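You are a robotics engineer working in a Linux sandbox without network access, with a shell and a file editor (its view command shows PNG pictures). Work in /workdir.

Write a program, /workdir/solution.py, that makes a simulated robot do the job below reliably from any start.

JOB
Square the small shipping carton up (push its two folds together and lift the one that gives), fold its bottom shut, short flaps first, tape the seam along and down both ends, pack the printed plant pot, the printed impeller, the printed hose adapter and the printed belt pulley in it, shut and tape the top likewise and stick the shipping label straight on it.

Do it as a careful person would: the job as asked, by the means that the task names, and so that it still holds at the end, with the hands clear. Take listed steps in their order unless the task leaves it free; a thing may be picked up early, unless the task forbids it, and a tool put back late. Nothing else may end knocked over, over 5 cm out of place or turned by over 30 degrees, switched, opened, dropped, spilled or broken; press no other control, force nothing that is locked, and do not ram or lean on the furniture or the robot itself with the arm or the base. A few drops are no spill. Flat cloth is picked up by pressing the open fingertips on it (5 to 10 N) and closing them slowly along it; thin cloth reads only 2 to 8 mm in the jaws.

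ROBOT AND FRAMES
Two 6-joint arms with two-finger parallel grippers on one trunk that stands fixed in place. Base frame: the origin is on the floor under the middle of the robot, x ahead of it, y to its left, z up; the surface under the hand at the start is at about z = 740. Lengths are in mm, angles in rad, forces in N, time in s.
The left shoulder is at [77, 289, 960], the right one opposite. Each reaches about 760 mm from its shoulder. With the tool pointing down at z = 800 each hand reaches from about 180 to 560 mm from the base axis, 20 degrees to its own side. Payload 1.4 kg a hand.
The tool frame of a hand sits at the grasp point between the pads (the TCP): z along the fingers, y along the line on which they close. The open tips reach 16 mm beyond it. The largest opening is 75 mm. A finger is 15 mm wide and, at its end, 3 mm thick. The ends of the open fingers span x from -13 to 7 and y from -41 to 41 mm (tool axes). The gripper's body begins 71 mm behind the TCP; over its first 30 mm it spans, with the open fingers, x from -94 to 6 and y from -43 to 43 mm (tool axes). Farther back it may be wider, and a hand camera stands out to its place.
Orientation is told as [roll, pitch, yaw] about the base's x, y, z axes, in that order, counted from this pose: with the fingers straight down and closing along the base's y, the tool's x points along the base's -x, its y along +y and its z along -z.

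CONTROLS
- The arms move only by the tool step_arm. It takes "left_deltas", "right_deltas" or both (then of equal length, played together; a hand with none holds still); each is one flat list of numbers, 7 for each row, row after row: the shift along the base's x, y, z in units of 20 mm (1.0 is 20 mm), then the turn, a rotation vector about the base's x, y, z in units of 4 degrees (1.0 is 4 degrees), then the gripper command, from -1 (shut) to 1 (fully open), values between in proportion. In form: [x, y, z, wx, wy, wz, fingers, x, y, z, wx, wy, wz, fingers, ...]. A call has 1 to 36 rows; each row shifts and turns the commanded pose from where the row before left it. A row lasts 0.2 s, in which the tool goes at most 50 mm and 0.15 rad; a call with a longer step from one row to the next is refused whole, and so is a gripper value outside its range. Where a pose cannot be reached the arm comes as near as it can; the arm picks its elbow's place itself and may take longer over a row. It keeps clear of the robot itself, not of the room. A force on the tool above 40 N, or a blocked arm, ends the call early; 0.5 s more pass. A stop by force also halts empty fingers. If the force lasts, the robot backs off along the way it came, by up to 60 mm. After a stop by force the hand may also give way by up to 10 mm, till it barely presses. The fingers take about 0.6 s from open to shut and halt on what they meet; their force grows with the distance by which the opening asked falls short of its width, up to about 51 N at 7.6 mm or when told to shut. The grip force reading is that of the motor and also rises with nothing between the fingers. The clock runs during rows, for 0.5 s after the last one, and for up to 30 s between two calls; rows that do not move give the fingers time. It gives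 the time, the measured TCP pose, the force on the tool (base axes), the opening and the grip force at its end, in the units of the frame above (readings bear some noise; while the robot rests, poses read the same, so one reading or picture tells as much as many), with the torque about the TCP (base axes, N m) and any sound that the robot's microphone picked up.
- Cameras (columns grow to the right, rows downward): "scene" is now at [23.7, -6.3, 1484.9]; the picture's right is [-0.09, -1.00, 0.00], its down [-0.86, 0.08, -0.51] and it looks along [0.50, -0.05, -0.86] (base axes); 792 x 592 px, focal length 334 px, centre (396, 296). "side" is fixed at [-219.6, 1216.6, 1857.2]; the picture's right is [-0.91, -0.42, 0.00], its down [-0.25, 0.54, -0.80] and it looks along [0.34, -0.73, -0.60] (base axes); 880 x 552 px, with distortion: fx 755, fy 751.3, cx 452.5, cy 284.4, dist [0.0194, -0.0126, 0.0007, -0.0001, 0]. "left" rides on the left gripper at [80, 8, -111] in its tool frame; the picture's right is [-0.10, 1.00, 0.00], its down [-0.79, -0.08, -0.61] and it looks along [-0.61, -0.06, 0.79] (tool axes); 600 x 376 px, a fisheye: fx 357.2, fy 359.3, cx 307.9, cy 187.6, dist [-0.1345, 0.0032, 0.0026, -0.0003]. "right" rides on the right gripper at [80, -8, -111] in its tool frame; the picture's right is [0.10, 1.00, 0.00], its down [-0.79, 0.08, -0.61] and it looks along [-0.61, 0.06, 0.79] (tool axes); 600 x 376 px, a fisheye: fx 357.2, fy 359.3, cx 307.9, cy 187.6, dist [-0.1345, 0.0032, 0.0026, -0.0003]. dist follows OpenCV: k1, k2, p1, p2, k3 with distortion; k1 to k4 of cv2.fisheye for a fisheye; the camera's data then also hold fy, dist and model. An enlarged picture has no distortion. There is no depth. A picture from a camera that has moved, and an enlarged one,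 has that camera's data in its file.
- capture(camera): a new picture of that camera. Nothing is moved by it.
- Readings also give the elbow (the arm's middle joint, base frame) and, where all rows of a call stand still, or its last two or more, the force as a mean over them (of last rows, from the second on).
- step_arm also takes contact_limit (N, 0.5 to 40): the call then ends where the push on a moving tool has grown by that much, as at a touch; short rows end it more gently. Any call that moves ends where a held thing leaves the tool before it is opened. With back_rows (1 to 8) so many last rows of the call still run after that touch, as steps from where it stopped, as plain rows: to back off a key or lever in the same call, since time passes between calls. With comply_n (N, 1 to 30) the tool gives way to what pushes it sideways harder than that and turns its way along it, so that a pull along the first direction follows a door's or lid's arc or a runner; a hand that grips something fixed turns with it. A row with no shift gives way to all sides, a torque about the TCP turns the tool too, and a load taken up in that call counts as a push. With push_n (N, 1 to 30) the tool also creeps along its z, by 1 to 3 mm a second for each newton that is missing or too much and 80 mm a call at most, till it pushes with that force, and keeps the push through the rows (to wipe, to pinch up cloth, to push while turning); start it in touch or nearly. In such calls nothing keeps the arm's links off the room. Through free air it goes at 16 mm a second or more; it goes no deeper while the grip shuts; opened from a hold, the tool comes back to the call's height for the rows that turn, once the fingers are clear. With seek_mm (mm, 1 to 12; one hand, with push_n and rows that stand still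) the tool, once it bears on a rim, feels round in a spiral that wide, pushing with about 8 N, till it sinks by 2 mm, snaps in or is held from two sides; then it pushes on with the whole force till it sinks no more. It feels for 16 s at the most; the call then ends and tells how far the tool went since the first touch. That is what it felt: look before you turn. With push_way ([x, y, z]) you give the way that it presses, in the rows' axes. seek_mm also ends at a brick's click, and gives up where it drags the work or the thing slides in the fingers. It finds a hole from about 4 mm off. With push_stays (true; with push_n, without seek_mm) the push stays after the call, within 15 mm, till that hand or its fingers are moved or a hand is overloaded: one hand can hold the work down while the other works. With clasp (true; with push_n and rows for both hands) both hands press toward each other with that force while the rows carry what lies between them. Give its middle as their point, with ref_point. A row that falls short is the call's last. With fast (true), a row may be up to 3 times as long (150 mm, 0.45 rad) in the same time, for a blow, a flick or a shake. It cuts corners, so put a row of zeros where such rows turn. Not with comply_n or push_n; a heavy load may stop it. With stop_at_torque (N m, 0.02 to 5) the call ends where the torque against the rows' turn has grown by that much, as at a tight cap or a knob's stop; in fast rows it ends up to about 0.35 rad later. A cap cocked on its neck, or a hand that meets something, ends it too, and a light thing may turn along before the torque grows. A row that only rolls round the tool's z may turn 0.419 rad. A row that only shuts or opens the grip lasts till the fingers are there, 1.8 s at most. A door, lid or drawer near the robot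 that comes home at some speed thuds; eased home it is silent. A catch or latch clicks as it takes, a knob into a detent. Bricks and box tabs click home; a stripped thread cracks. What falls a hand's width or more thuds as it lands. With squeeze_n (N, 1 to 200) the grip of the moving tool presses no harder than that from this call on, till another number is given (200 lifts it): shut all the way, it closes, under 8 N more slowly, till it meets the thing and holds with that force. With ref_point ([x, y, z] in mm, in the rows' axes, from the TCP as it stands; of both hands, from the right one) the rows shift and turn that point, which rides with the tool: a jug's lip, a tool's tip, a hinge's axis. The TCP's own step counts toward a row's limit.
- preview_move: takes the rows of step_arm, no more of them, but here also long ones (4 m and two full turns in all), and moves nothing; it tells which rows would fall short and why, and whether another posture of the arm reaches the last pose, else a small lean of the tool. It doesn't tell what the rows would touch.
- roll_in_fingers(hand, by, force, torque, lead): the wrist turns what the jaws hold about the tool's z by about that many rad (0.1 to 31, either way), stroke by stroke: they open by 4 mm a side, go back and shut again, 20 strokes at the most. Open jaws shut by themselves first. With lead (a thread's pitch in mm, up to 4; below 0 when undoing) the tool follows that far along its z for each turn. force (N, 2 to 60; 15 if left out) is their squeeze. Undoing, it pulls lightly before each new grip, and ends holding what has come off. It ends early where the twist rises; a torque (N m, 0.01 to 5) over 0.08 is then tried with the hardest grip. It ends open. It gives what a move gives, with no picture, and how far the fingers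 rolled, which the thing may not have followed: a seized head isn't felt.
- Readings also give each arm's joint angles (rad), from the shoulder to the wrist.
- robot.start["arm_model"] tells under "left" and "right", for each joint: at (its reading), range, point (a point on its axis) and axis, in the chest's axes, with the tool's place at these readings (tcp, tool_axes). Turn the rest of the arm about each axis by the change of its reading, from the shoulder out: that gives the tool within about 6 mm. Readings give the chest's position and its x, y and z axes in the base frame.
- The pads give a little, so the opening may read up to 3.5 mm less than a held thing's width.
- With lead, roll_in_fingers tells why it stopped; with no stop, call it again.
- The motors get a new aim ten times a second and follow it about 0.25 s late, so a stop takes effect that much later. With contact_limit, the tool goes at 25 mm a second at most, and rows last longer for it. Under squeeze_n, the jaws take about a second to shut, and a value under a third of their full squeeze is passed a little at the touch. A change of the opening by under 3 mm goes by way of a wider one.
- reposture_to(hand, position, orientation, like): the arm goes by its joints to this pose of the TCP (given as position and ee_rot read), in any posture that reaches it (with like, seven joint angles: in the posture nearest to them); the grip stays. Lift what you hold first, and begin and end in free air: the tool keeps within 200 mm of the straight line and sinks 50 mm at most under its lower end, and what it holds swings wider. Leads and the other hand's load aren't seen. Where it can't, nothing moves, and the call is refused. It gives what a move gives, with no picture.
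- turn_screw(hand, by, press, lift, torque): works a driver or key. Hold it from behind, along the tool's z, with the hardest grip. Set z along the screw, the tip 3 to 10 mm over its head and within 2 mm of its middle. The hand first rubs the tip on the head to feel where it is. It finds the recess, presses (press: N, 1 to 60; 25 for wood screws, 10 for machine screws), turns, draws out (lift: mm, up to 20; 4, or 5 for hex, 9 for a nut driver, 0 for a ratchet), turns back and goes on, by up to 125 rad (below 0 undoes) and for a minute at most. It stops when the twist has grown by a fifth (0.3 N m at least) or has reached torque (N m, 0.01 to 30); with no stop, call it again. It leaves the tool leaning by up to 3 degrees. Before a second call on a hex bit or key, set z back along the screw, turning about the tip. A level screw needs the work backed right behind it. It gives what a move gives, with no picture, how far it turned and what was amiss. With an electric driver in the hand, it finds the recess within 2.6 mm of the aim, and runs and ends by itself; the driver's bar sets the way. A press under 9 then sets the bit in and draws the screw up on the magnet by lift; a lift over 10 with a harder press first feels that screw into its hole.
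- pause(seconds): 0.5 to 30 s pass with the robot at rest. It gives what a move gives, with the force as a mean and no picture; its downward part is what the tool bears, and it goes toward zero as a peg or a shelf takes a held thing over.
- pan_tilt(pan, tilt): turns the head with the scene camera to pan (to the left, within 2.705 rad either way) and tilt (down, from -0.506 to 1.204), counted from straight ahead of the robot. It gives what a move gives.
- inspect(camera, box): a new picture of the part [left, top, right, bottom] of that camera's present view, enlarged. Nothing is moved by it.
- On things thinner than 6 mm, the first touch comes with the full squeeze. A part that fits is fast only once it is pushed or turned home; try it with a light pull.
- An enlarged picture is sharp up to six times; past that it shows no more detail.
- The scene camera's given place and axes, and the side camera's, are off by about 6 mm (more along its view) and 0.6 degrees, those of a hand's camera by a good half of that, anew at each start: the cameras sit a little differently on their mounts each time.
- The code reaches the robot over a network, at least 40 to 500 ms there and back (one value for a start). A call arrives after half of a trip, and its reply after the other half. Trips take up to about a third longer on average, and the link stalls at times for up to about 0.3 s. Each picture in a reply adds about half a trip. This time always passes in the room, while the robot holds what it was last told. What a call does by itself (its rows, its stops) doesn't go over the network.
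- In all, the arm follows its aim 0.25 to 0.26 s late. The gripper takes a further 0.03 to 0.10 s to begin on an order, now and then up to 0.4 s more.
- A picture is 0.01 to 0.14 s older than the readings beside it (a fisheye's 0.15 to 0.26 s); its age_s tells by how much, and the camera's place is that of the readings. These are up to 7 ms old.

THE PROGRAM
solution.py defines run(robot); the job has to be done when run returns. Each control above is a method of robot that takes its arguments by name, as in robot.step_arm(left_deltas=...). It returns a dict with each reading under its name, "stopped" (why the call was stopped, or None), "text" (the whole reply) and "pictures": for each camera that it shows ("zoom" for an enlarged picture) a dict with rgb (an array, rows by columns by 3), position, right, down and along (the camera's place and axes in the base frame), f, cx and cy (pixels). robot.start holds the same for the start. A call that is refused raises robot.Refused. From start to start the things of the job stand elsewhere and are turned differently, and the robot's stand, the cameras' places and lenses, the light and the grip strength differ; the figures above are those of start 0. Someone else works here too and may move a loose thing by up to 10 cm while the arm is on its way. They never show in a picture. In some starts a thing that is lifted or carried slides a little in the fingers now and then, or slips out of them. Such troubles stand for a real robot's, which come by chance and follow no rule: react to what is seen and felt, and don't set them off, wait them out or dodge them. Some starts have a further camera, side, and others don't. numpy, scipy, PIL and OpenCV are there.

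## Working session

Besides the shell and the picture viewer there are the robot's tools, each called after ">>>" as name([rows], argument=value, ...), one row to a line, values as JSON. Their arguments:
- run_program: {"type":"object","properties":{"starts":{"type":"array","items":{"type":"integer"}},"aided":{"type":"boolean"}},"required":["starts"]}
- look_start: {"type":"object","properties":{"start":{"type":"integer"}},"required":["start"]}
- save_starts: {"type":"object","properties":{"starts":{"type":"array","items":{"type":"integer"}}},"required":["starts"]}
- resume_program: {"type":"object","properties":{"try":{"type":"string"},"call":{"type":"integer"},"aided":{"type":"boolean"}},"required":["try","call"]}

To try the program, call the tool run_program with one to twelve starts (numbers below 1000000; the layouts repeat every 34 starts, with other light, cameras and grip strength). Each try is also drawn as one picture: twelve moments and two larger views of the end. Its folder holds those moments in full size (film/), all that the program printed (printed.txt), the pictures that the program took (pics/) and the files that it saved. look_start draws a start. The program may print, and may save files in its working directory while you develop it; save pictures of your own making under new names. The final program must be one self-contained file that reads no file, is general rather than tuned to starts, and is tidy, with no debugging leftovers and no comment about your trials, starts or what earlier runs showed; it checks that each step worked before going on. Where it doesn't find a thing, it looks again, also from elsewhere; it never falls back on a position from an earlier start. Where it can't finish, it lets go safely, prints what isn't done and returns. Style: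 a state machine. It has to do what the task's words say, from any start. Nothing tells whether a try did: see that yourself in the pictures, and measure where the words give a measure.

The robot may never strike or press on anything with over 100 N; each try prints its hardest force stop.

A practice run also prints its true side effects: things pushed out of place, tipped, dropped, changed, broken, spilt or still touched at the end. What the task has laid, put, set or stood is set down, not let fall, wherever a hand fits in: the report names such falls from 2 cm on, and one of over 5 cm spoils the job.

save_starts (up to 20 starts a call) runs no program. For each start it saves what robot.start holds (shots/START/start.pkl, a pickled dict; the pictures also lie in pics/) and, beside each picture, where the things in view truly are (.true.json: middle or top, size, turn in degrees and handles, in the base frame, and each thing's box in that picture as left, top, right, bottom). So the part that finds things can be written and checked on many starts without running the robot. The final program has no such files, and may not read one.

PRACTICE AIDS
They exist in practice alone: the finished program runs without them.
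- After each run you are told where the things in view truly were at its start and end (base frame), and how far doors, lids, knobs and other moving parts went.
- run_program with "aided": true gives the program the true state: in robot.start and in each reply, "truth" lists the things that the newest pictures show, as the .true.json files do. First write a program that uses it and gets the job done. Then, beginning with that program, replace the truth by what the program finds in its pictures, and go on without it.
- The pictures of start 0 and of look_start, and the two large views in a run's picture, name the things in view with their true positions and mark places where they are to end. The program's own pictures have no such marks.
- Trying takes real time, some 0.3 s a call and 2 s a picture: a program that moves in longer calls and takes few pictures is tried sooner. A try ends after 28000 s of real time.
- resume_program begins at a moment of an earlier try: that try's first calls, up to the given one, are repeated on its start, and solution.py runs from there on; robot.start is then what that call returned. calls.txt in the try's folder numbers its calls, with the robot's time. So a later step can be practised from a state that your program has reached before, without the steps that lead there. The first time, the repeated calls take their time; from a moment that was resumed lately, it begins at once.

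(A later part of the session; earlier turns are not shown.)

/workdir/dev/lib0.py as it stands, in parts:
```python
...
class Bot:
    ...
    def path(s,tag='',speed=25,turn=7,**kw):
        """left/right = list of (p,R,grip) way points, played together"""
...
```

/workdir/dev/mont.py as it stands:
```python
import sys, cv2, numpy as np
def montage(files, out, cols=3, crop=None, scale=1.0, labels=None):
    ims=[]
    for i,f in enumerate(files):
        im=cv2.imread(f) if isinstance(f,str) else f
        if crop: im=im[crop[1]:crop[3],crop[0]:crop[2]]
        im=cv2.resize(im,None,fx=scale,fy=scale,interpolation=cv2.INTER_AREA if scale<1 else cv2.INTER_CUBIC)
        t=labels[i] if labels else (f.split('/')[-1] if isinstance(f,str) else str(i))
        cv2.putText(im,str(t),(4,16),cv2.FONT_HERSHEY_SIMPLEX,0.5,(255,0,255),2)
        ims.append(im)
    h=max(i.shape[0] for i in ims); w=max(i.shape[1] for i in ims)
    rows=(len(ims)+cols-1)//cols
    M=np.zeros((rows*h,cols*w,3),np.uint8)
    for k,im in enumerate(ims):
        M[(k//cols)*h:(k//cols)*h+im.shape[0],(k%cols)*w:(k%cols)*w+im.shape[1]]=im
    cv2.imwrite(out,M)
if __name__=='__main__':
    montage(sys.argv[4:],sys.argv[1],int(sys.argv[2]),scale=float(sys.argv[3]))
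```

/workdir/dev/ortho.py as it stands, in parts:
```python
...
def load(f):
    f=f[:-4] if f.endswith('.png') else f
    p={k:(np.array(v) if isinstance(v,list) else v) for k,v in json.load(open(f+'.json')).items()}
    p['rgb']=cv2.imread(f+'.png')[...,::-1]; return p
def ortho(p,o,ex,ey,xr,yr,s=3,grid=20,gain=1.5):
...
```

```bash
cd /workdir; cat dev/e7.py; cat dev/harness.py; cat dev/dry.py
```

```text
def run(robot):
    b=Bot(robot)
    b.go('away',left=(A(300,300,960),DOWN),right=(A(300,-300,960),DOWN))
    b.cap('scene'); t=b.truth['small shipping carton']
    c=A(t['centre'][0],t['centre'][1],0); u=rot(Z,t['yaw'])@X; v=np.cross(Z,u); M=np.column_stack([u,v,Z])
    P=lambda a,z,d=0: c+a*u+d*v+z*Z
    RL=frame(.5*v+.15*u-.85*Z,x=-u); RR=frame(.1*v-.3*u-.9*Z,x=-v)
    def L(a,z,d,F=(0,0,0)): return loaded('left',tip(P(a,z,d),RL),RL,A(F),P(a,z,d))
    def Rr(a,z,d,F=(0,0,0)): return loaded('right',tip(P(a,z,d),RR),RR,A(F),P(a,z,d))
    def look(): b.zoom('scene',P(30,800),300,'z'); b.carton()
    b.go('over',left=L(20,860,-150)+(-1,),right=Rr(280,860,-30)+(-1,))
    b.go('down',left=L(20,760,-150),right=Rr(280,760,-30))
    b.go('touch',left=L(20,734,-145),right=Rr(275,735,-30),speed=8)
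    zl=tips(b,'left')[2]; zr=tips(b,'right')[2]; print(zl,zr)
    b.go('up',left=L(20,zl+6,-145),right=Rr(275,zr+2,-30),speed=8)
    b.go('in',left=L(20,zl+6,-117),speed=5)
    b.go('pin',left=L(20,zl+3,-116,-10*Z),speed=5)
    b.go('push',right=Rr(262,zr+2,-25,-3*u),speed=5)
    def arc(a):
        r=math.radians(a); off=min(20,a*.5)
        return Rr(112+(150-off)*math.cos(r),743+(150-off)*math.sin(r),-25,-2*u)
    b.path('arc',right=[arc(a) for a in (5,10,20,35,50,70,90)],speed=8); look()
    RR=frame(.1*v-.55*u-.8*Z,x=-v)
    for top in (110,125,140,150):
        b.path('arc',right=[arc(a) for a in range(90,top+1,10)]+[arc(top)],speed=10); look()
        b.path('back',right=[arc(a) for a in range(top-10,30 if top<130 else 50,-15)],speed=15); look()
        b.path('arc',right=[arc(a) for a in (60,75,90)],speed=15)
    b.path('off',left=[L(20,790,-150),(A(300,300,960),DOWN)],right=[Rr(200,930,-50),Rr(200,950,-150)])
    b.cap('scene'); b.carton(); t=b.truth['small shipping carton']
    c=A(t['centre'][0],t['centre'][1],0); u=rot(Z,t['yaw'])@X; v=np.cross(Z,u)
    def clasp(h,c,u,s,gap,F,beta=62,th0=25,axle=(-10,15)):
        sg=1 if h=='left' else -1; v=np.cross(Z,u); n=-sg*u
        w=math.cos(math.radians(th0))*v-math.sin(math.radians(th0))*Z
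        z=math.cos(math.radians(beta))*w-math.sin(math.radians(beta))*n
        R=rot(-u,90*s)@frame(z,x=-n)
        P=c+(113+gap)*n+rot(-u,90*s)@(axle[0]*v+axle[1]*Z)
        return loaded(h,tip(P,R),R,-F*n,P)+(.6,)
    def both(c,u,s,gap,F): return {h:clasp(h,c,u,s,gap,F) for h in ('left','right')}
    def seq(l): return {h:[w[h] for w in l] for h in ('left','right')}
    b.go('pre',**both(c+930*Z,u,0,45,0))
    b.go('down',**both(c+818*Z,u,0,25,0))
    b.go('squeeze',**both(c+818*Z,u,0,-2,5),speed=6); look()
    u1=-Y; c1=A(420,0,0)
    def hz(s): a=math.radians(90*s); return 740+77*math.cos(a)+127*math.sin(a)
    b.path('turn',**seq([both(c+(c1-c)*s+(hz(s)+20)*Z,unit(u+(u1-u)*s),s,-2,5) for s in (0,.17,.33,.5)]),speed=12,turn=5); look()
    b.path('turn',**seq([both(c+(c1-c)*s+(hz(s)+20)*Z,unit(u+(u1-u)*s),s,-2,5) for s in (.67,.83,1)]),speed=12,turn=5); look()
    b.go('set',**both(c1+866*Z,u1,1,-2,5),speed=5); look()
    b.go('let',**both(c1+866*Z,u1,1,30,0),speed=10); look()
    T=b.truth; N='small shipping carton'
    l,r=A(T[N+' left wall']['centre']),A(T[N+' right wall']['centre']); c=(l+r)/2; c[2]=0; u=unit(r-l); v=np.cross(Z,u); print(c,u)
    def sf(h,ang,r=55,gap=0,F=1.5,tilt=30):
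        n=(-1 if h=='left' else 1)*u; a=math.radians(ang); d=math.cos(a)*Z-math.sin(a)*n; m=math.cos(a)*n+math.sin(a)*Z
        R=frame(-math.cos(math.radians(tilt))*Z-math.sin(math.radians(tilt))*n,x=n)
        P=c+108.5*n+913*Z+r*d+(6+gap)*m
        return loaded(h,tip(P,R),R,-F*m,P)+(-1,)
    def bs(*a,**k): return {h:sf(h,*a,**k) for h in ('left','right')}
    def lk(): b.zoom('scene',c+880*Z,260,'z'); b.carton()
    b.go('out',**both(c1+880*Z,u1,1,70,0))
    b.swing('pre',**bs(0,gap=60,F=0,tilt=50))
    for top in (60,90,120,150):
        b.path('fold',**seq([bs(a,tilt=max(25,50-a/3)) for a in range(0 if top==60 else top-90,top+1,15)]),speed=10); lk()
        b.path('back',**seq([bs(a,F=0,tilt=max(25,50-a/3)) for a in range(top-15,top-91,-15) if a>=0]),speed=15); lk()
    b.path('fold',**seq([bs(a,tilt=25) for a in range(75,151,15)]),speed=10); lk(); b.r.pause(seconds=15); lk()
    b.path('back',**seq([bs(a,F=0,tilt=25) for a in range(135,59,-15)]),speed=15); lk()
    b.path('fold',**seq([bs(a,r=48,F=4,tilt=min(25,8+(165-a)/3)) for a in range(75,166,15)]),speed=10); lk()
    b.path('back',**seq([bs(a,r=48,F=0,tilt=min(25,8+(165-a)/3)) for a in range(150,59,-15)]),speed=15); lk()
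    b.path('up',**seq([bs(30,gap=40,F=0,tilt=45)]))
    H=921; AWAY=(A(230,-430,1000),DOWN,1)
    def pinch(c,t,sg,a,back=0,F=0,g=None,psi=62,r=50,s=80,dz=0):
        o=sg*np.cross(t,Z); a=math.radians(a); d=math.cos(a)*Z-math.sin(a)*o; ps=math.radians(psi)
        R=frame(-math.sin(ps)*t-math.cos(ps)*d,x=-math.sin(ps)*d+math.cos(ps)*t)
        return loads('left',c+(917+dz)*Z+74.5*o+r*d+s*t-back*R[:,2],R,(-F*Z,c+30*t))+(g,)
    c,u,v=box(b); t=-u
    b.swing('pre',left=pinch(c,t,1,0,90,g=.3),right=AWAY); lk()
    b.go('in',left=pinch(c,t,1,0),speed=15); b.cap('left')
    b.go('grip',left=(None,None,-1)); lk()
    c1=A(450,-70,0); t1=rot(Z,120)@X
    b.path('turn',left=[pinch(c+(c1-c)*k,unit(t+(t1-t)*k),1,0,F=-1 if k<1 else 0,dz=4 if k<1 else 0) for k in (0,.3,.6,.99,1)],speed=10,turn=3); c=c1; t=t1; lk()
    n=np.cross(t,Z)
    def push(a,F=7,gap=0,r=58,s=-25):
        tl=math.radians(55-a/3); a=math.radians(a); d=math.cos(a)*Z+math.sin(a)*n; m=-math.cos(a)*n+math.sin(a)*Z
        R=frame(-math.cos(tl)*Z+math.sin(tl)*n,x=-n); P=c+917*Z-74.5*n+r*d+(4+gap)*m+s*t
        return P,R,-F*m
    def duo(a,F,gap=0):
        P,R,f=push(a,F,gap); p,RL,_=pinch(c,t,1,0)
        p,RL=pinch0
        return dict(right=loads('right',tip(P,R),R,(f,P))+(-1,),left=loads('left',p,RL,(-(f@n)*n,P),(-5*Z,c+30*t))+(-1,))
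    pinch0=pinch(c,t,1,0)[:2]
    b.swing('pre',right=duo(0,0,50)['right'])
    b.go('touch',**duo(0,0),speed=10)
    b.path('push',**seq([duo(a,7) for a in (0,10,20,30)]),speed=8,turn=4); lk()
    b.path('push',**seq([duo(a,7) for a in (40,50,60)]),speed=8,turn=4); lk()
    b.path('push',**seq([duo(a,7) for a in (70,80)]+[duo(90,11)]),speed=8,turn=4); lk()
    b.path('roll',left=[pinch(c,t,1,a,F=5) for a in (0,12,25,40)],speed=8,turn=4); lk()
    b.path('roll',left=[pinch(c,t,1,a,F=5) for a in (52,65,76)],speed=8,turn=4); lk(); b.r.pause(seconds=4)
    b.path('back',left=[pinch(c,t,1,60,F=3),pinch(c,t,1,45)],speed=8,turn=4)
    b.go('open',left=(None,None,-.4))
    b.go('out',left=pinch(c,t,1,45,80),speed=15); lk()
    RH=frame(-math.cos(math.radians(27))*Z-math.sin(math.radians(27))*t,x=-Z)
    def hold(z,F,g,s=70,d=0,Fs=()): P=c+s*t+z*Z+d*n; return loads('left',tip(P,RH),RH,(-F*Z,P),*Fs)+(g,)
    b.swing('hold',left=hold(1000,0,.6,130,10))
    b.path('hold',left=[hold(995,0,.6,d=12),hold(965,0,.6,d=12)]); lk()
    b.path('hold',left=[hold(955,5,.6,d=8),hold(945,7,.6,d=3),hold(935,8,.4),hold(H+2,11,.15)],speed=6); lk()
    P,R,f=push(90,0)
    b.go('hand over',left=hold(H+2,20,.15),right=(tip(P,R)+4*Z,R),speed=8)
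    b.go('up',right=(tip(P,R)+60*Z-40*n,R)); lk()
    b.swing('away',right=AWAY); lk()
    b.cap('scene'); g=b.truth.get('red tape gun',dict(centre=[555,-353],yaw=-5)); print(g)
    O=A(*g['centre'][:2],769); Rg=rot(Z,g['yaw'])
    def grasp(al,flip,gx): return A(gx,-17,-4),frame(A(math.sin(math.radians(al)),0,-math.cos(math.radians(al))),y=(0,-1 if flip else 1,0))
    def at(O,Rg,G,g=None): return O+Rg@G[0],Rg@G[1],g
    G=grasp(0,0,-80)
    b.swing('over',right=at(O+110*Z,Rg,G,.5))
    b.go('down',right=at(O,Rg,G),speed=15)
    b.go('grip',right=(None,None,-1))
    b.go('lift',right=at(O+75*Z,Rg,G),speed=10); b.zoom('scene',O,260,'z'); print(b.truth.get('red tape gun'))
    O=A(500,-380,769); Rg=rot(Z,-85)
    b.go('turn',right=at(O+75*Z,Rg,G))
    b.go('set',right=at(O,Rg,G),speed=6)
    b.go('open',right=(None,None,.5))
    b.go('up',right=at(O+110*Z,Rg,G))
    b.swing('away',right=(A(230,-430,1000),DOWN,1))
    b.zoom('scene',O,260,'z'); g=b.truth.get('red tape gun',dict(centre=O,yaw=-85)); print(g); g=g if abs(g['yaw']+85)<30 else dict(centre=O,yaw=-85); O=A(*g['centre'][:2],769); Rg=rot(Z,g['yaw'])
    G=grasp(10,1,-42)
    b.swing('over',right=at(O+110*Z,Rg,G,.5))
    b.go('down',right=at(O,Rg,G),speed=15)
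    b.go('grip',right=(None,None,-1))
    b.go('lift',right=at(O+150*Z,Rg,G),speed=12); b.zoom('scene',O,260,'z'); print(b.truth.get('red tape gun'))
    c=A(454,-69,0)
    def gun(s,h,lam,F=(0,0,0),d=0):
        l=math.radians(lam); gx=-math.cos(l)*Z-math.sin(l)*t; gy=-math.cos(l)*t+math.sin(l)*Z
        Rg=np.column_stack([gx,gy,np.cross(gx,gy)]); P=c+s*t+(H+h)*Z+d*n; O=P-Rg@A(142,-51,0); p,R,_=at(O,Rg,G)
        return loads('right',p,R,(5.5*Z,O+Rg@A(25,-5,-3)),(A(F),P))
    b.swing('raise',right=gun(-180,0,-15)); b.zoom('scene',c+950*Z-100*t,260,'z'); print(b.truth.get('red tape gun'),c,t); b.cap('side')

# ---- development harness: records calls, replays them on resume
import pickle as _pk
class _Rec:
    def __init__(s,robot,resume):
        s._r=robot; s.Refused=robot.Refused; s._f=open('rec.pkl','wb'); s._old=[]; s.n=0
        if resume:
            f=open('/workdir/runs/%s/rec.pkl'%resume[0],'rb')
            s._old=[_pk.load(f) for _ in range(resume[1]+1)]
            s.start=s._take('start',{})
        else:
            s.start=robot.start; s._put('start',{},robot.start)
    def _put(s,name,kw,rep):
        if isinstance(rep,dict):
            rep=dict(rep); rep['pictures']={c:{**p,'rgb':cv2.imencode('.png',p['rgb'],[cv2.IMWRITE_PNG_COMPRESSION,1])[1]} for c,p in rep.get('pictures',{}).items()}
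        _pk.dump((name,kw,rep),s._f); s._f.flush()
    def _take(s,name,kw):
        n,k,rep=s._old.pop(0); _pk.dump((n,k,rep),s._f); s._f.flush()
        assert n==name,('replay differs',s.n,n,name)
        if not s._old: print('==== live from call',s.n)
        if not isinstance(rep,dict): raise s.Refused(rep)
        rep=dict(rep); rep['pictures']={c:{**p,'rgb':cv2.imdecode(p['rgb'],cv2.IMREAD_UNCHANGED)} for c,p in rep['pictures'].items()}
        return rep
    def __getattr__(s,name):
        def f(**kw):
            s.n+=1
            if s._old: return s._take(name,kw)
            try: rep=getattr(s._r,name)(**kw)
            except s.Refused as e: s._put(name,kw,str(e)); raise
            s._put(name,kw,rep); return rep
        return f
_run=run
def run(robot):
    try: _run(_Rec(robot,RESUME))
    except SystemExit: print('ABORTED')
    except Exception:
        import traceback; print(traceback.format_exc())
"""runs solution.py against a robot that follows its commands exactly"""
import sys, os, pickle, shutil, copy, numpy as np, cv2
from scipy.spatial.transform import Rotation as Ro
shutil.rmtree('/tmp/dry',ignore_errors=True); os.makedirs('/tmp/dry'); os.chdir('/tmp/dry')
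g={'__name__':'sol'}; exec(compile(open('/workdir/solution.py').read(),'solution.py','exec'),g)
class Fake:
    class Refused(Exception): pass
    def __init__(s):
        R=g['RESUME']; s.pics={}; s.truth=[]
        if R:
            f=open('/workdir/runs/%s/rec.pkl'%R[0],'rb')
            for _ in range(R[1]+1):
                n,k,r=pickle.load(f)
                if not isinstance(r,dict): continue
                if 'left_position' in r: s.st={k:v for k,v in r.items() if k!='pictures'}
                for c,p in r['pictures'].items(): s.pics[c]=p
                if r['pictures']: s.truth=list({t['name']:t for t in s.truth+r.get('truth',[])}.values())
            s.pics={c:{**p,'rgb':cv2.imdecode(p['rgb'],-1)} for c,p in s.pics.items()}
            s.start=None
        else:
            s.start=pickle.load(open('/workdir/shots/%s/start.pkl'%sys.argv[1],'rb')); s.st=dict(s.start); s.pics=dict(s.start['pictures'])
        s.st['text']=''; s.st['stopped']=None; s.st['pictures']={}
    def step_arm(s,**kw):
        st=dict(s.st)
        for h in ('left','right'):
            if h+'_deltas' not in kw: continue
            rows=np.array(kw[h+'_deltas']).reshape(-1,7); p=np.array(st[h+'_position'],float); R=Ro.from_euler('xyz',st[h+'_ee_rot']); worst=9
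            assert len(rows)<=36
            for r in rows:
                assert np.linalg.norm(r[:3])<=2.5 and np.linalg.norm(r[3:6])*4<=8.59,r
                p=p+r[:3]*20; R=Ro.from_rotvec(np.radians(r[3:6]*4))*R
                worst=min(worst,g['margin'](h,p,R.as_matrix()@g['DOWN']))
            if worst<0.03: g['print']('   DRY margin',h,round(worst,2))
            st[h+'_position']=p; st[h+'_ee_rot']=R.as_euler('xyz'); st[h+'_gripper_width']=(rows[-1,6]+1)*37.5
        st['time_s']+=len(rows)*.2+.7; s.st=st; return st
    def capture(s,camera): return {**s.st,'pictures':{camera:s.pics.get(camera,s.pics['scene'])},'truth':s.truth}
    def inspect(s,camera,box): return {**s.st,'pictures':{'zoom':s.pics.get('zoom',s.pics['scene'])},'truth':s.truth}
    def __getattr__(s,n): return lambda **k: s.st
g['run'](Fake())
t=open('log.txt').read(); t=t[t.find('==== live'):] if '==== live' in t else t
L=t.split('\n'); out=[]
for i,l in enumerate(L):
    if l.startswith('#'):
        if i and not L[i-1].startswith(('#','   carton','====')): out.append(l[:l.find('|')])
    elif not l.startswith('   carton'): out.append(l)
print('\n'.join(x[:200] for x in out[-40:])); print('last:',[l for l in L if l.startswith('#')][-1][:40])
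```

```bash
cd /workdir; sed -n 128,170p dev/e8.py; echo ------; cat dev/l1.py; cat dev/tab.py; python3 dev/tab.py; cat dev/ortho.py; cat dev/survey.py; ls src runs
```

```text
    b.go('lift',right=at(O+150*Z,Rg,G),speed=12); b.zoom('scene',O,260,'z'); print(b.truth.get('red tape gun'))
    c=A(454,-69,0)
    def gun(s,h,lam,F=(0,0,0),d=0):
        l=math.radians(lam); gx=-math.cos(l)*Z-math.sin(l)*t; gy=-math.cos(l)*t+math.sin(l)*Z
        Rg=np.column_stack([gx,gy,np.cross(gx,gy)]); P=c+s*t+(H+h)*Z+d*n; O=P-Rg@A(142,-51,0); p,R,_=at(O,Rg,G)
        return loads('right',p,R,(5.5*Z,O+Rg@A(25,-5,-3)),(A(F),P))
    b.swing('raise',right=gun(-180,0,-15)); b.zoom('scene',c+950*Z-100*t,260,'z'); print(b.truth.get('red tape gun'),c,t); b.cap('side')
    c=A(451.5,-71,0)
    def rl():
        p,R=b.pose('right'); Rg=R@G[1].T; P=p-Rg@G[0]+Rg@A(142,-51,0); return A((P-c)@t,(P-c)@n,P[2]-H)
    def st(tag,w,pic=True,**k):
        b.path(tag,right=w,**k); P=rl(); s=''
        if pic:
            b.zoom('scene',c+(P[0]-20)*t+(H+P[2]-10)*Z,110,'z')
        print('     roller',P,s)
    b.G=G; F=6.5
    g=lambda s,h,lam,F=0*Z: gun(s,h,lam,F,d=-5)
    st('near',[g(-145,-48,-15)],pic=False)
    b.go('press',right=g(-124,-48,-15,F*t),left=hold(H+2,20,.15,Fs=[(-4*t,c+70*t+H*Z)]),speed=5)
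    st('roll',[g(-124,-16,-15,F*t)],speed=5,pic=False)
    b.go('off',right=g(-134,-16,-15),left=hold(H+2,20,.15),speed=6)
    st('hop',[g(-134,20,-15),g(-103,20,-15),g(-103,7,-15)],speed=8,pic=False)
    st('press',[g(-103,7,-15,-F*Z)],speed=5)
    st('roll',[g(-40,7,-15,-F*Z)],speed=6)
    b.path('let go',left=[hold(H+2,0,.15),hold(H+70,0,.15,110)],speed=10); lk()
    b.swing('park',left=(A(330,430,1000),frame(A(.3,0,-1),x=-X)))
    st('unload',[g(-40,7,-15),g(-40,25,-15)],speed=6); b.carton()
    st('roll',[g(-35,7,-15),g(-35,7,-15,-F*Z),g(30,7,0,-F*Z),g(98,7,15,-F*Z)],speed=6); b.carton()
    st('tilt',[g(98,7,15),g(100,25,15),g(135,20,50),g(140,-12,50)],speed=8)
    w=rot(Z,-85)@X; RF=frame(-math.cos(math.radians(55))*Z+math.sin(math.radians(55))*w,x=-w)
    def far(back,F=0,Ft=0): P=c+55*t+58*n+H*Z; return loads('left',tip(P,RF)-back*RF[:,2],RF,(-F*Z+Ft*t,P))+(-1,)
    st('tilt',[g(140,-12,60)],speed=8,pic=False)
    b.swing('over',left=[far(150)]); b.go('down',left=far(20)); b.go('hold',left=far(0,10),speed=8)
    b.go('press',right=g(124,-14,60,-F*t),left=far(0,10,3),speed=5)
    st('roll',[g(124,-55,60,-F*t)],speed=5); b.carton()
    b.go('off',right=g(140,-50,60),left=far(0,10),speed=6)
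    b.path('up',left=[far(0),far(150)],speed=15); b.swing('park',left=(A(330,430,1000),frame(A(.3,0,-1),x=-X)))
    st('cut',[g(150,-20,50),g(160,60,30)],speed=10,pic=False)
    b.swing('away',right=g(-180,60,-15)); lk(); b.cap('side'); b.zoom('side',c+880*Z,160,'z')
------
def run(robot):
    b=Bot(robot)
    b.swing('park',left=(A(250,380,1000),DOWN,-.2),right=(A(250,-300,1000),DOWN,-1))
    robot.pan_tilt(pan=0.2,tilt=1.0)
    b.zoom('scene',A(560,280,800),200,'z'); T=b.truth.get('shipping label',dict(centre=[567,278,815],yaw=-43)); print(T)
    c=A(T['centre']); e=rot(Z,T['yaw'])@-Y; E=c+57*e
    def hand(P,d,tilt,g=None):
        z=math.cos(math.radians(tilt))*d-math.sin(math.radians(tilt))*Z; R=frame(z,x=np.cross(Z,d)); return tip(P,R),R,g
    def lk(P,h=130):
        b.zoom('scene',P,h,'z'); print('   ',b.truth.get('shipping label')); b.zoom('side',P,h,'s')
    b.swing('pre',left=hand(E+60*e+90*Z,-e,10,-.3))
    b.go('pre',left=hand(E+30*e,-e,10)); b.cap('left')
    b.go('in',left=hand(E-13*e,-e,10),speed=8); b.cap('left')
    b.go('grip',left=(None,None,-1)); b.cap('left'); lk(E)
    b.go('pull',left=hand(E+5*e+8*Z,-e,10),speed=5); lk(E)
    b.go('pull',left=hand(E+50*e+30*Z,-e,10),speed=5); lk(E)
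    b.go('pull',left=hand(E+110*e+70*Z,-e,10),speed=8); lk(E+60*e+50*Z); b.cap('left')
    d=rot(Z,5)@X; P=A(375,60,753)
    b.go('over',left=hand(P+130*Z,d,35)); lk(P+100*Z+50*d); b.cap('left')
    b.go('down',left=hand(P+60*Z,d,35),speed=8); lk(P+50*d)
    b.go('down',left=hand(P+25*Z,d,35),speed=5); lk(P+50*d); b.cap('left')
    b.go('down',left=hand(P+6*Z,d,35),speed=5); lk(P+50*d); b.cap('left')
    def lk(P,h=110):
        b.zoom('side',P,h,'s'); print('   ',b.truth.get('shipping label'))
    b.go('open',left=(None,None,-.8)); lk(P+50*d)
    b.go('back',left=hand(P+8*Z-12*d,d,35),speed=4); lk(P+50*d)
    R=frame(A(.15,.55,-1),x=A(-.3,-1,0))
    def press(Q,F): return loads('right',tip(Q,R),R,(-F*Z,Q))
    b.swing('over',right=press(A(450,55,860),0))
    b.path('press',right=[press(A(450,55,775),0),press(A(450,55,750),0),press(A(450,55,750),8)],speed=8); lk(P+50*d)
    b.go('back',left=hand(P+20*Z-22*d,d,40),speed=4); lk(P+50*d)
    b.go('back',left=hand(P+35*Z-32*d,d,45),speed=4); lk(P+50*d)
    b.go('back',left=hand(P+55*Z-42*d,d,50),speed=4); lk(P+50*d)
    b.go('back',left=hand(P+90*Z-50*d,d,55),speed=4); lk(P+50*d)
    b.swing('park',left=(A(250,380,1000),DOWN,-.2)); lk(P+50*d)
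    b.path('up',right=[press(A(450,55,750),0),press(A(450,55,785),0)],speed=8); lk(P+50*d)
    for x in (410,372):
        b.path('press',right=[press(A(x,55,785),0),press(A(x,55,750),0),press(A(x,55,750),6)],speed=8)
        b.path('up',right=[press(A(x,55,750),0),press(A(x,55,785),0)],speed=8); lk(P+50*d)
import json,glob,numpy as np
def load(s):
    T={}
    for f in glob.glob(f'/workdir/shots/{s}/**/*.true.json',recursive=True):
        d=json.load(open(f)); d=d if isinstance(d,list) else d.get('things',d.get('truth'))
        for t in d: T[t['name']]=t
    return T
if __name__=='__main__':
  for s in range(34):
    T=load(s); o='%2d'%s
    for n,k in (('cooling duct','duct'),('small shipping carton','C'),('red tape gun','G'),('label feeder','F'),('printed plant pot','pot'),('printed impeller','imp'),('printed hose adapter','ad'),('printed belt pulley','pu')):
        t=T.get(n)
        o+=' |'+(' %4d %4d'%tuple(t['centre'][:2])+(' %4d'%t['yaw'] if k in ('duct','C','G','F') else '') if t else ' '*(15 if k in ('duct','C','G','F') else 10))
    print(o)
 0 |                |  407  -21  -72 |                |  546  292  -57 |  387  366 |  389  205 |  301 -304 |  286 -426
 1 |                |  350   69   -3 |                |  388  302  -72 |  328  434 |  262  307 |  394 -203 |  313 -378
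 2 |                |  454   68  -83 |                |  524  326  -60 |  372  417 |  326  281 |  308 -216 |  347 -343
 3 |  455  482  -90 |  519   15 -102 |                |                |  420  312 |  529  199 |  406 -279 |  431 -377
 4 |  405  482  -90 |                |                |                |  419  220 |  504  391 |  356 -278 |  362 -364
 5 |  455  432  -90 |  503  -26  -96 |                |                |  554  340 |  500  142 |  450 -344 |  471 -431
 6 |                |  401   91  -95 |                |                |  284  305 |  260  405 |  389 -214 |  286 -284
 7 |                |  519 -298 -134 |                |                |  695   33 |  581  -79 |  204 -374 |  158 -466
 8 |  355  482  -90 |  424  -26  -79 |                |                |  364  359 |  611  130 |  311 -262 |  319 -412
 9 |                |  380   35  -90 |                |  511  276  -45 |  262  386 |  272  264 |  229 -287 |  264 -362
10 |  405  532  -90 |  450   -9  -58 |                |                |  410  309 |  358  207 |  365 -257 |  350 -423
11 |  355  482  -90 |  430   35  -90 |                |                |  314  305 |  428  319 |  330 -281 |  325 -386
12 |  455  582  -90 |  447   88  -88 |                |                |  481  465 |  414  333 |  433 -208 |  403 -368
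13 |  405  432  -90 |  438   21  -80 |                |                |  398  216 |  641  -32 |  408 -299 |  387 -452
14 |                |  505   58  -78 |                |  570  318  -74 |  425  374 |  378  241 |  444 -263 |  408 -430
15 |                |  480   85  -90 |                |  611  326  -45 |  341  229 |  431  282 |  349 -258 |  324 -354
16 |  405  532  -90 |  515   75 -101 |                |                |  428  347 |  437  246 |  360 -237 |  372 -363
17 |                |                |                |                |  361  273 |  660   44 |  352 -256 |  336 -368
18 |                |                |                |  611  326  -45 |  477  252 |  330  293 |  352 -212 |  385 -379
19 |  355  532  -90 |  484   78 -124 |                |                |  427  298 |  476  411 |  337 -349 |  387 -463
20 |  355  482  -90 |  448  -81 -119 |                |                |  331  324 |  445  156 |  323 -382 |  313 -454
21 |                |  430   35  -90 |                |  561  276  -45 |  374  238 |  607   79 |  350 -300 |  330 -470
22 |  455  532  -90 |  461   41  -66 |                |                |  586  282 |  455  256 |  480 -288 |  510 -374
23 |  455  582  -90 |  530  135  -90 |                |                |  489  470 |  428  348 |  440 -166 |  398 -336
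24 |  455  532  -90 |  518   58  -98 |                |                |  391  275 |  478  306 |  429 -217 |  391 -346
25 |  355  432  -90 |  447  -76  -84 |                |                |  392  285 |  353  138 |  292 -353 |  299 -479
26 |  455  482  -90 |  518   47  -93 |                |                |  489  355 |  524  216 |  419 -270 |  456 -442
27 |  455  532  -90 |  502   66  -70 |                |                |  436  275 |  541  264 |  397 -218 |  378 -327
28 |                |  383  104  -77 |                |  548  294   -9 |  390  374 |  305  277 |  370 -257 |  317 -397
29 |  355  482  -90 |  408   20  -96 |                |                |  310  241 |  427  212 |  334 -298 |  320 -457
30 |                |  501   45  -92 |  594 -306   10 |                |  660  181 |  442  273 |  331 -218 |  346 -390
31 |  455  582  -90 |  483  105  -80 |                |                |  435  426 |  597  308 |  422 -204 |  439 -329
32 |  455  532  -90 |  530   85  -90 |                |                |  456  413 |  458  316 |  439 -221 |  422 -345
33 |  355  532  -90 |  420  -11 -106 |                |                |  387  293 |  388  194 |  340 -305 |  306 -462
import sys; sys.path.insert(0,'/workdir/dev')
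from lib0 import *
def load(f):
    f=f[:-4] if f.endswith('.png') else f
    p={k:(np.array(v) if isinstance(v,list) else v) for k,v in json.load(open(f+'.json')).items()}
    p['rgb']=cv2.imread(f+'.png')[...,::-1]; return p
def ortho(p,o,ex,ey,xr,yr,s=3,grid=20,gain=1.5):
    xs=np.arange(xr[0],xr[1],1/s); ys=np.arange(yr[1],yr[0],-1/s)
    P=A(o)+xs[None,:,None]*A(ex)+ys[:,None,None]*A(ey)
    uv=px(P,p).astype(np.float32)-0.5
    im=cv2.remap(np.ascontiguousarray(p['rgb'][...,::-1]),uv[...,0],uv[...,1],cv2.INTER_LINEAR)
    im=np.clip(im*float(gain),0,255).astype(np.uint8)
    if grid:
        ov=im.copy()
        for x in range(int(math.ceil(xr[0]/grid)*grid),xr[1],grid):
            u=int((x-xr[0])*s); cv2.line(ov,(u,0),(u,im.shape[0]),(255,255,0),1); cv2.putText(im,str(x),(u+1,im.shape[0]-4),0,0.35,(255,255,0),1); cv2.putText(ov,str(x),(u+1,im.shape[0]-4),0,0.35,(255,255,0),1)
        for y in range(int(math.ceil(yr[0]/grid)*grid),yr[1],grid):
            v=int((yr[1]-y)*s); cv2.line(ov,(0,v),(im.shape[1],v),(255,255,0),1); cv2.putText(im,str(y),(1,v-2),0,0.35,(255,255,0),1); cv2.putText(ov,str(y),(1,v-2),0,0.35,(255,255,0),1)
        im=cv2.addWeighted(im,.7,ov,.3,0)
    return im
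def run(robot):
    b=Bot(robot); T={}
    def keep(): T.update(b.truth)
    b.swing('park',left=(A(200,440,1010),DOWN,-1),right=(A(200,-420,1010),DOWN,-1))
    robot.pan_tilt(pan=0,tilt=1.05)
    b.cap('scene'); keep()
    for P,half,n in (((470,0,760),330,'mid'),((480,300,760),330,'left'),((450,-380,760),330,'right'),((100,0,740),560,'plate')):
        b.zoom('scene',A(P),half,n); keep()
    for n,P in (('gun',(560,-350,770)),('feed',(560,290,790))):
        b.zoom('scene',A(P),190,n); keep()
    robot.pan_tilt(pan=2.6,tilt=-.4)
    json.dump(T,open('truth.json','w'))
    if 0: b.swing('park',left=(A(150,560,1200),frame(A(.3,.5,.4),x=Z)),right=(A(330,-380,1300),frame(A(.7,0,.7),x=Z)))
    json.dump(T,open('truth.json','w'))
runs:
003_start9
004_start9
005_start9
006_start8
007_start8
008_start8
009_start8
010_start8
011_start8
012_start8
013_start8
014_start8
015_start8
016_start8
017_start8
018_start8
019_start8
020_start8
021_start8
022_start8
023_start8
024_start8
025_start8
026_start8
027_start8
028_start8
029_start8
030_start8
031_start8
032_start8
033_start8
034_start0
034_start1
034_start7
035_start10
035_start12
035_start13
035_start19
035_start2
035_start20
035_start22
035_start25
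035_start28
035_start5
035_start6
035_start9
036_start8
037_start8
038_start8
039_start8

src:
```

```bash
cd /workdir; ls runs/035_start5 runs/035_start5/pics; cat runs/035_start5/truth.json | head -c 5000; cat runs/035_start5/01_scene.json
```

```text
runs/035_start5:
01_scene.json
01_scene.png
02_mid.json
02_mid.png
03_left.json
03_left.png
04_right.json
04_right.png
05_plate.json
05_plate.png
06_gun.json
06_gun.png
07_feed.json
07_feed.png
calls.txt
film
film.png
log.txt
pics
printed.txt
rec.pkl
solution.py
truth.json

runs/035_start5/pics:
000_left.json
000_left.png
000_right.json
000_right.png
000_scene.json
000_scene.png
000_side.json
000_side.png
003_scene.json
003_scene.png
004_zoom.json
004_zoom.png
005_zoom.json
005_zoom.png
006_zoom.json
006_zoom.png
007_zoom.json
007_zoom.png
008_zoom.json
008_zoom.png
009_zoom.json
009_zoom.png
{"small shipping carton": {"name": "small shipping carton", "centre": [503.0, -26.0, 742.0], "size": [220.0, 101.0, 4.0], "yaw": -96.0, "tilt": 0, "foot_top_z": [740.0, 743.0]}, "printed plant pot": {"name": "printed plant pot", "centre": [554.0, 340.0, 764.0], "size": [52.0, 52.0, 48.0], "yaw": 155.0, "tilt": 0, "foot_top_z": [740.0, 788.0]}, "small shipping carton inside": {"name": "small shipping carton inside", "top": [459.0, -21.0, 818.0], "size": [208.0, 138.0], "yaw": -96.0}, "printed impeller": {"name": "printed impeller", "centre": [500.0, 142.0, 753.0], "size": [54.0, 54.0, 26.0], "yaw": 6.0, "tilt": 0, "foot_top_z": [740.0, 766.0]}, "printed hose adapter": {"name": "printed hose adapter", "centre": [450.0, -344.0, 759.0], "size": [50.0, 50.0, 38.0], "yaw": -80.0, "tilt": 0, "foot_top_z": [740.0, 778.0]}, "printed belt pulley": {"name": "printed belt pulley", "centre": [471.0, -431.0, 751.0], "size": [46.0, 46.0, 22.0], "yaw":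 -177.0, "tilt": 0, "foot_top_z": [740.0, 762.0]}, "shipping label": {"name": "shipping label", "centre": [618.0, 170.0, 815.0], "size": [76.0, 114.0, 0.0], "yaw": -47.0, "tilt": 0, "foot_top_z": [814.0, 816.0]}, "cooling duct": {"name": "cooling duct", "centre": [455.0, 432.0, 750.0], "size": [101.0, 51.0, 20.0], "yaw": -90.0, "tilt": 0, "foot_top_z": [740.0, 760.0]}, "steel thumb nut": {"name": "steel thumb nut", "centre": [450.0, 550.0, 749.0], "size": [24.0, 24.0, 19.0], "yaw": -90.0, "tilt": 0, "foot_top_z": [740.0, 759.0]}, "small shipping carton right bottom flap": {"name": "small shipping carton right bottom flap", "centre": [398.0, -200.0, 744.0], "handles": [[371.0, -173.0, 744.0]], "moves": "turns", "axis": [0.11, 0.99, -0.03], "pivot": [436.0, -204.0, 744.0], "now": -0.0, "shut_open": [90.0, 0.0]}, "small shipping carton back bottom flap": {"name": "small shipping carton back bottom flap", "centre": [398.0, -165.0, 751.0], "handles": [[365.0, -197.0, 751.0]], "moves": "turns", "axis": [-0.11, -0.99, 0.0], "pivot": [436.0, -169.0, 751.0], "now": 0.0, "shut_open": [90.0, 0.0]}, "silicone heater cover": {"name": "silicone heater cover", "centre": [540.0, 420.0, 751.0], "size": [26.0, 26.0, 23.0], "yaw": -90.0, "tilt": 0, "foot_top_z": [740.0, 763.0]}, "door": {"name": "door", "centre": [-200.0, -612.0, 999.0], "handles": [[-472.0, -532.0, 978.0]], "moves": "turns", "axis": [0.0, 0.0, -1.0], "pivot": [192.0, -588.0, 1000.0], "now": 0.0, "shut_open": [0.0, 100.0]}}{"position": [23.4, -0.0, 1484.3], "right": [-0.0002, -1.0, 0.0], "down": [-0.8672, 0.0002, -0.498], "along": [0.498, -0.0001, -0.8672], "f": 389.2, "cx": 396.0, "cy": 296.0, "age_s": 0.053}
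```

```bash
cd /workdir; python3 dev/mont.py view/a.png 2 1.0 runs/035_start5/01_scene.png runs/035_start5/02_mid.png runs/035_start6/01_scene.png runs/035_start22/01_scene.png
```

```text
(no output)
```

View /workdir/view/a.png

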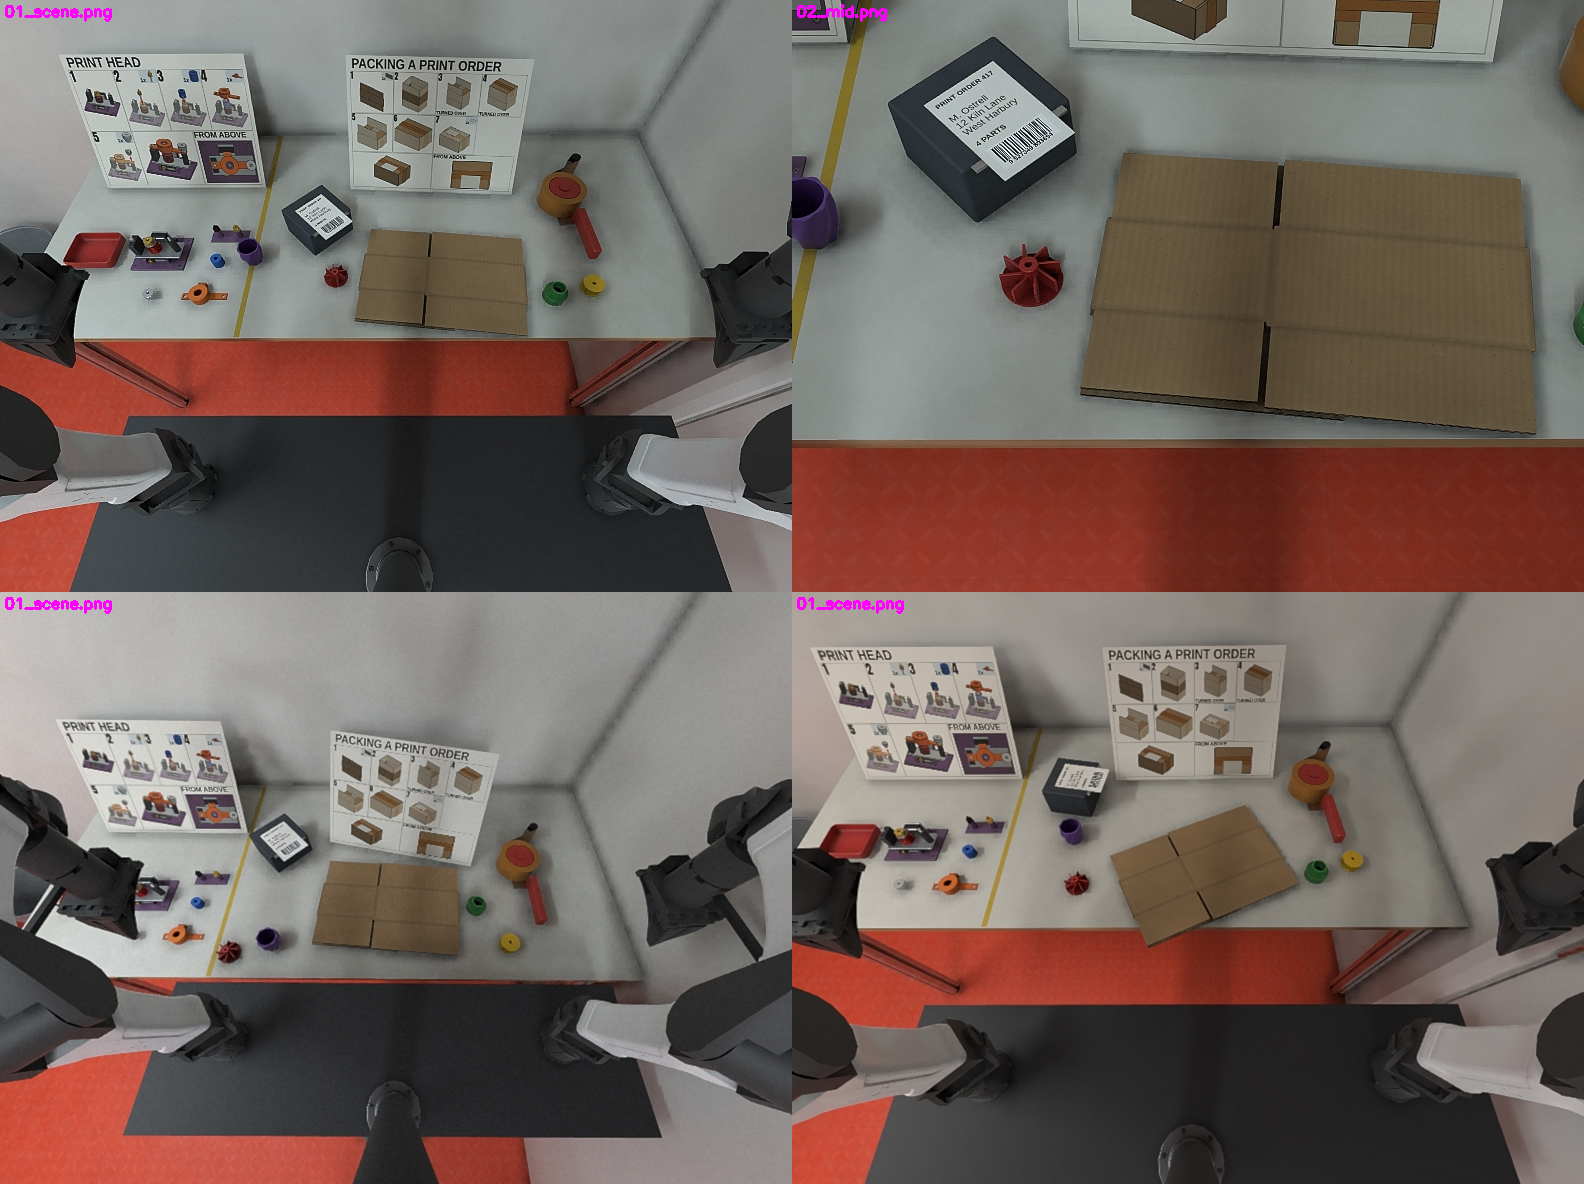

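```bash
cd /workdir; cat > dev/plate.py <<'E'
import sys,glob; sys.path.insert(0,'/workdir/dev')
from ortho import *
from scipy.optimize import least_squares
fs=sorted(glob.glob('runs/03[45]_start*/01_scene.png'))
ims=[]
for f in fs[:6]:
    p=load(f); ims.append(ortho(p,(0,0,890),-Y,X,(-480,480),(-200,220),s=.8,grid=50,gain=2))
cv2.imwrite('view/a.png',np.vstack([np.hstack(ims[i:i+2]) for i in (0,2,4)]))
E
python3 dev/plate.py; ls shots/0 shots/0/pics; ls shots/*/pics/000_side.png | wc -l
```

```text
shots/0:
pics
start.pkl

shots/0/pics:
000_left.json
000_left.png
000_left.true.json
000_right.json
000_right.png
000_right.true.json
000_scene.json
000_scene.png
000_scene.true.json
000_side.json
000_side.png
000_side.true.json
34
```

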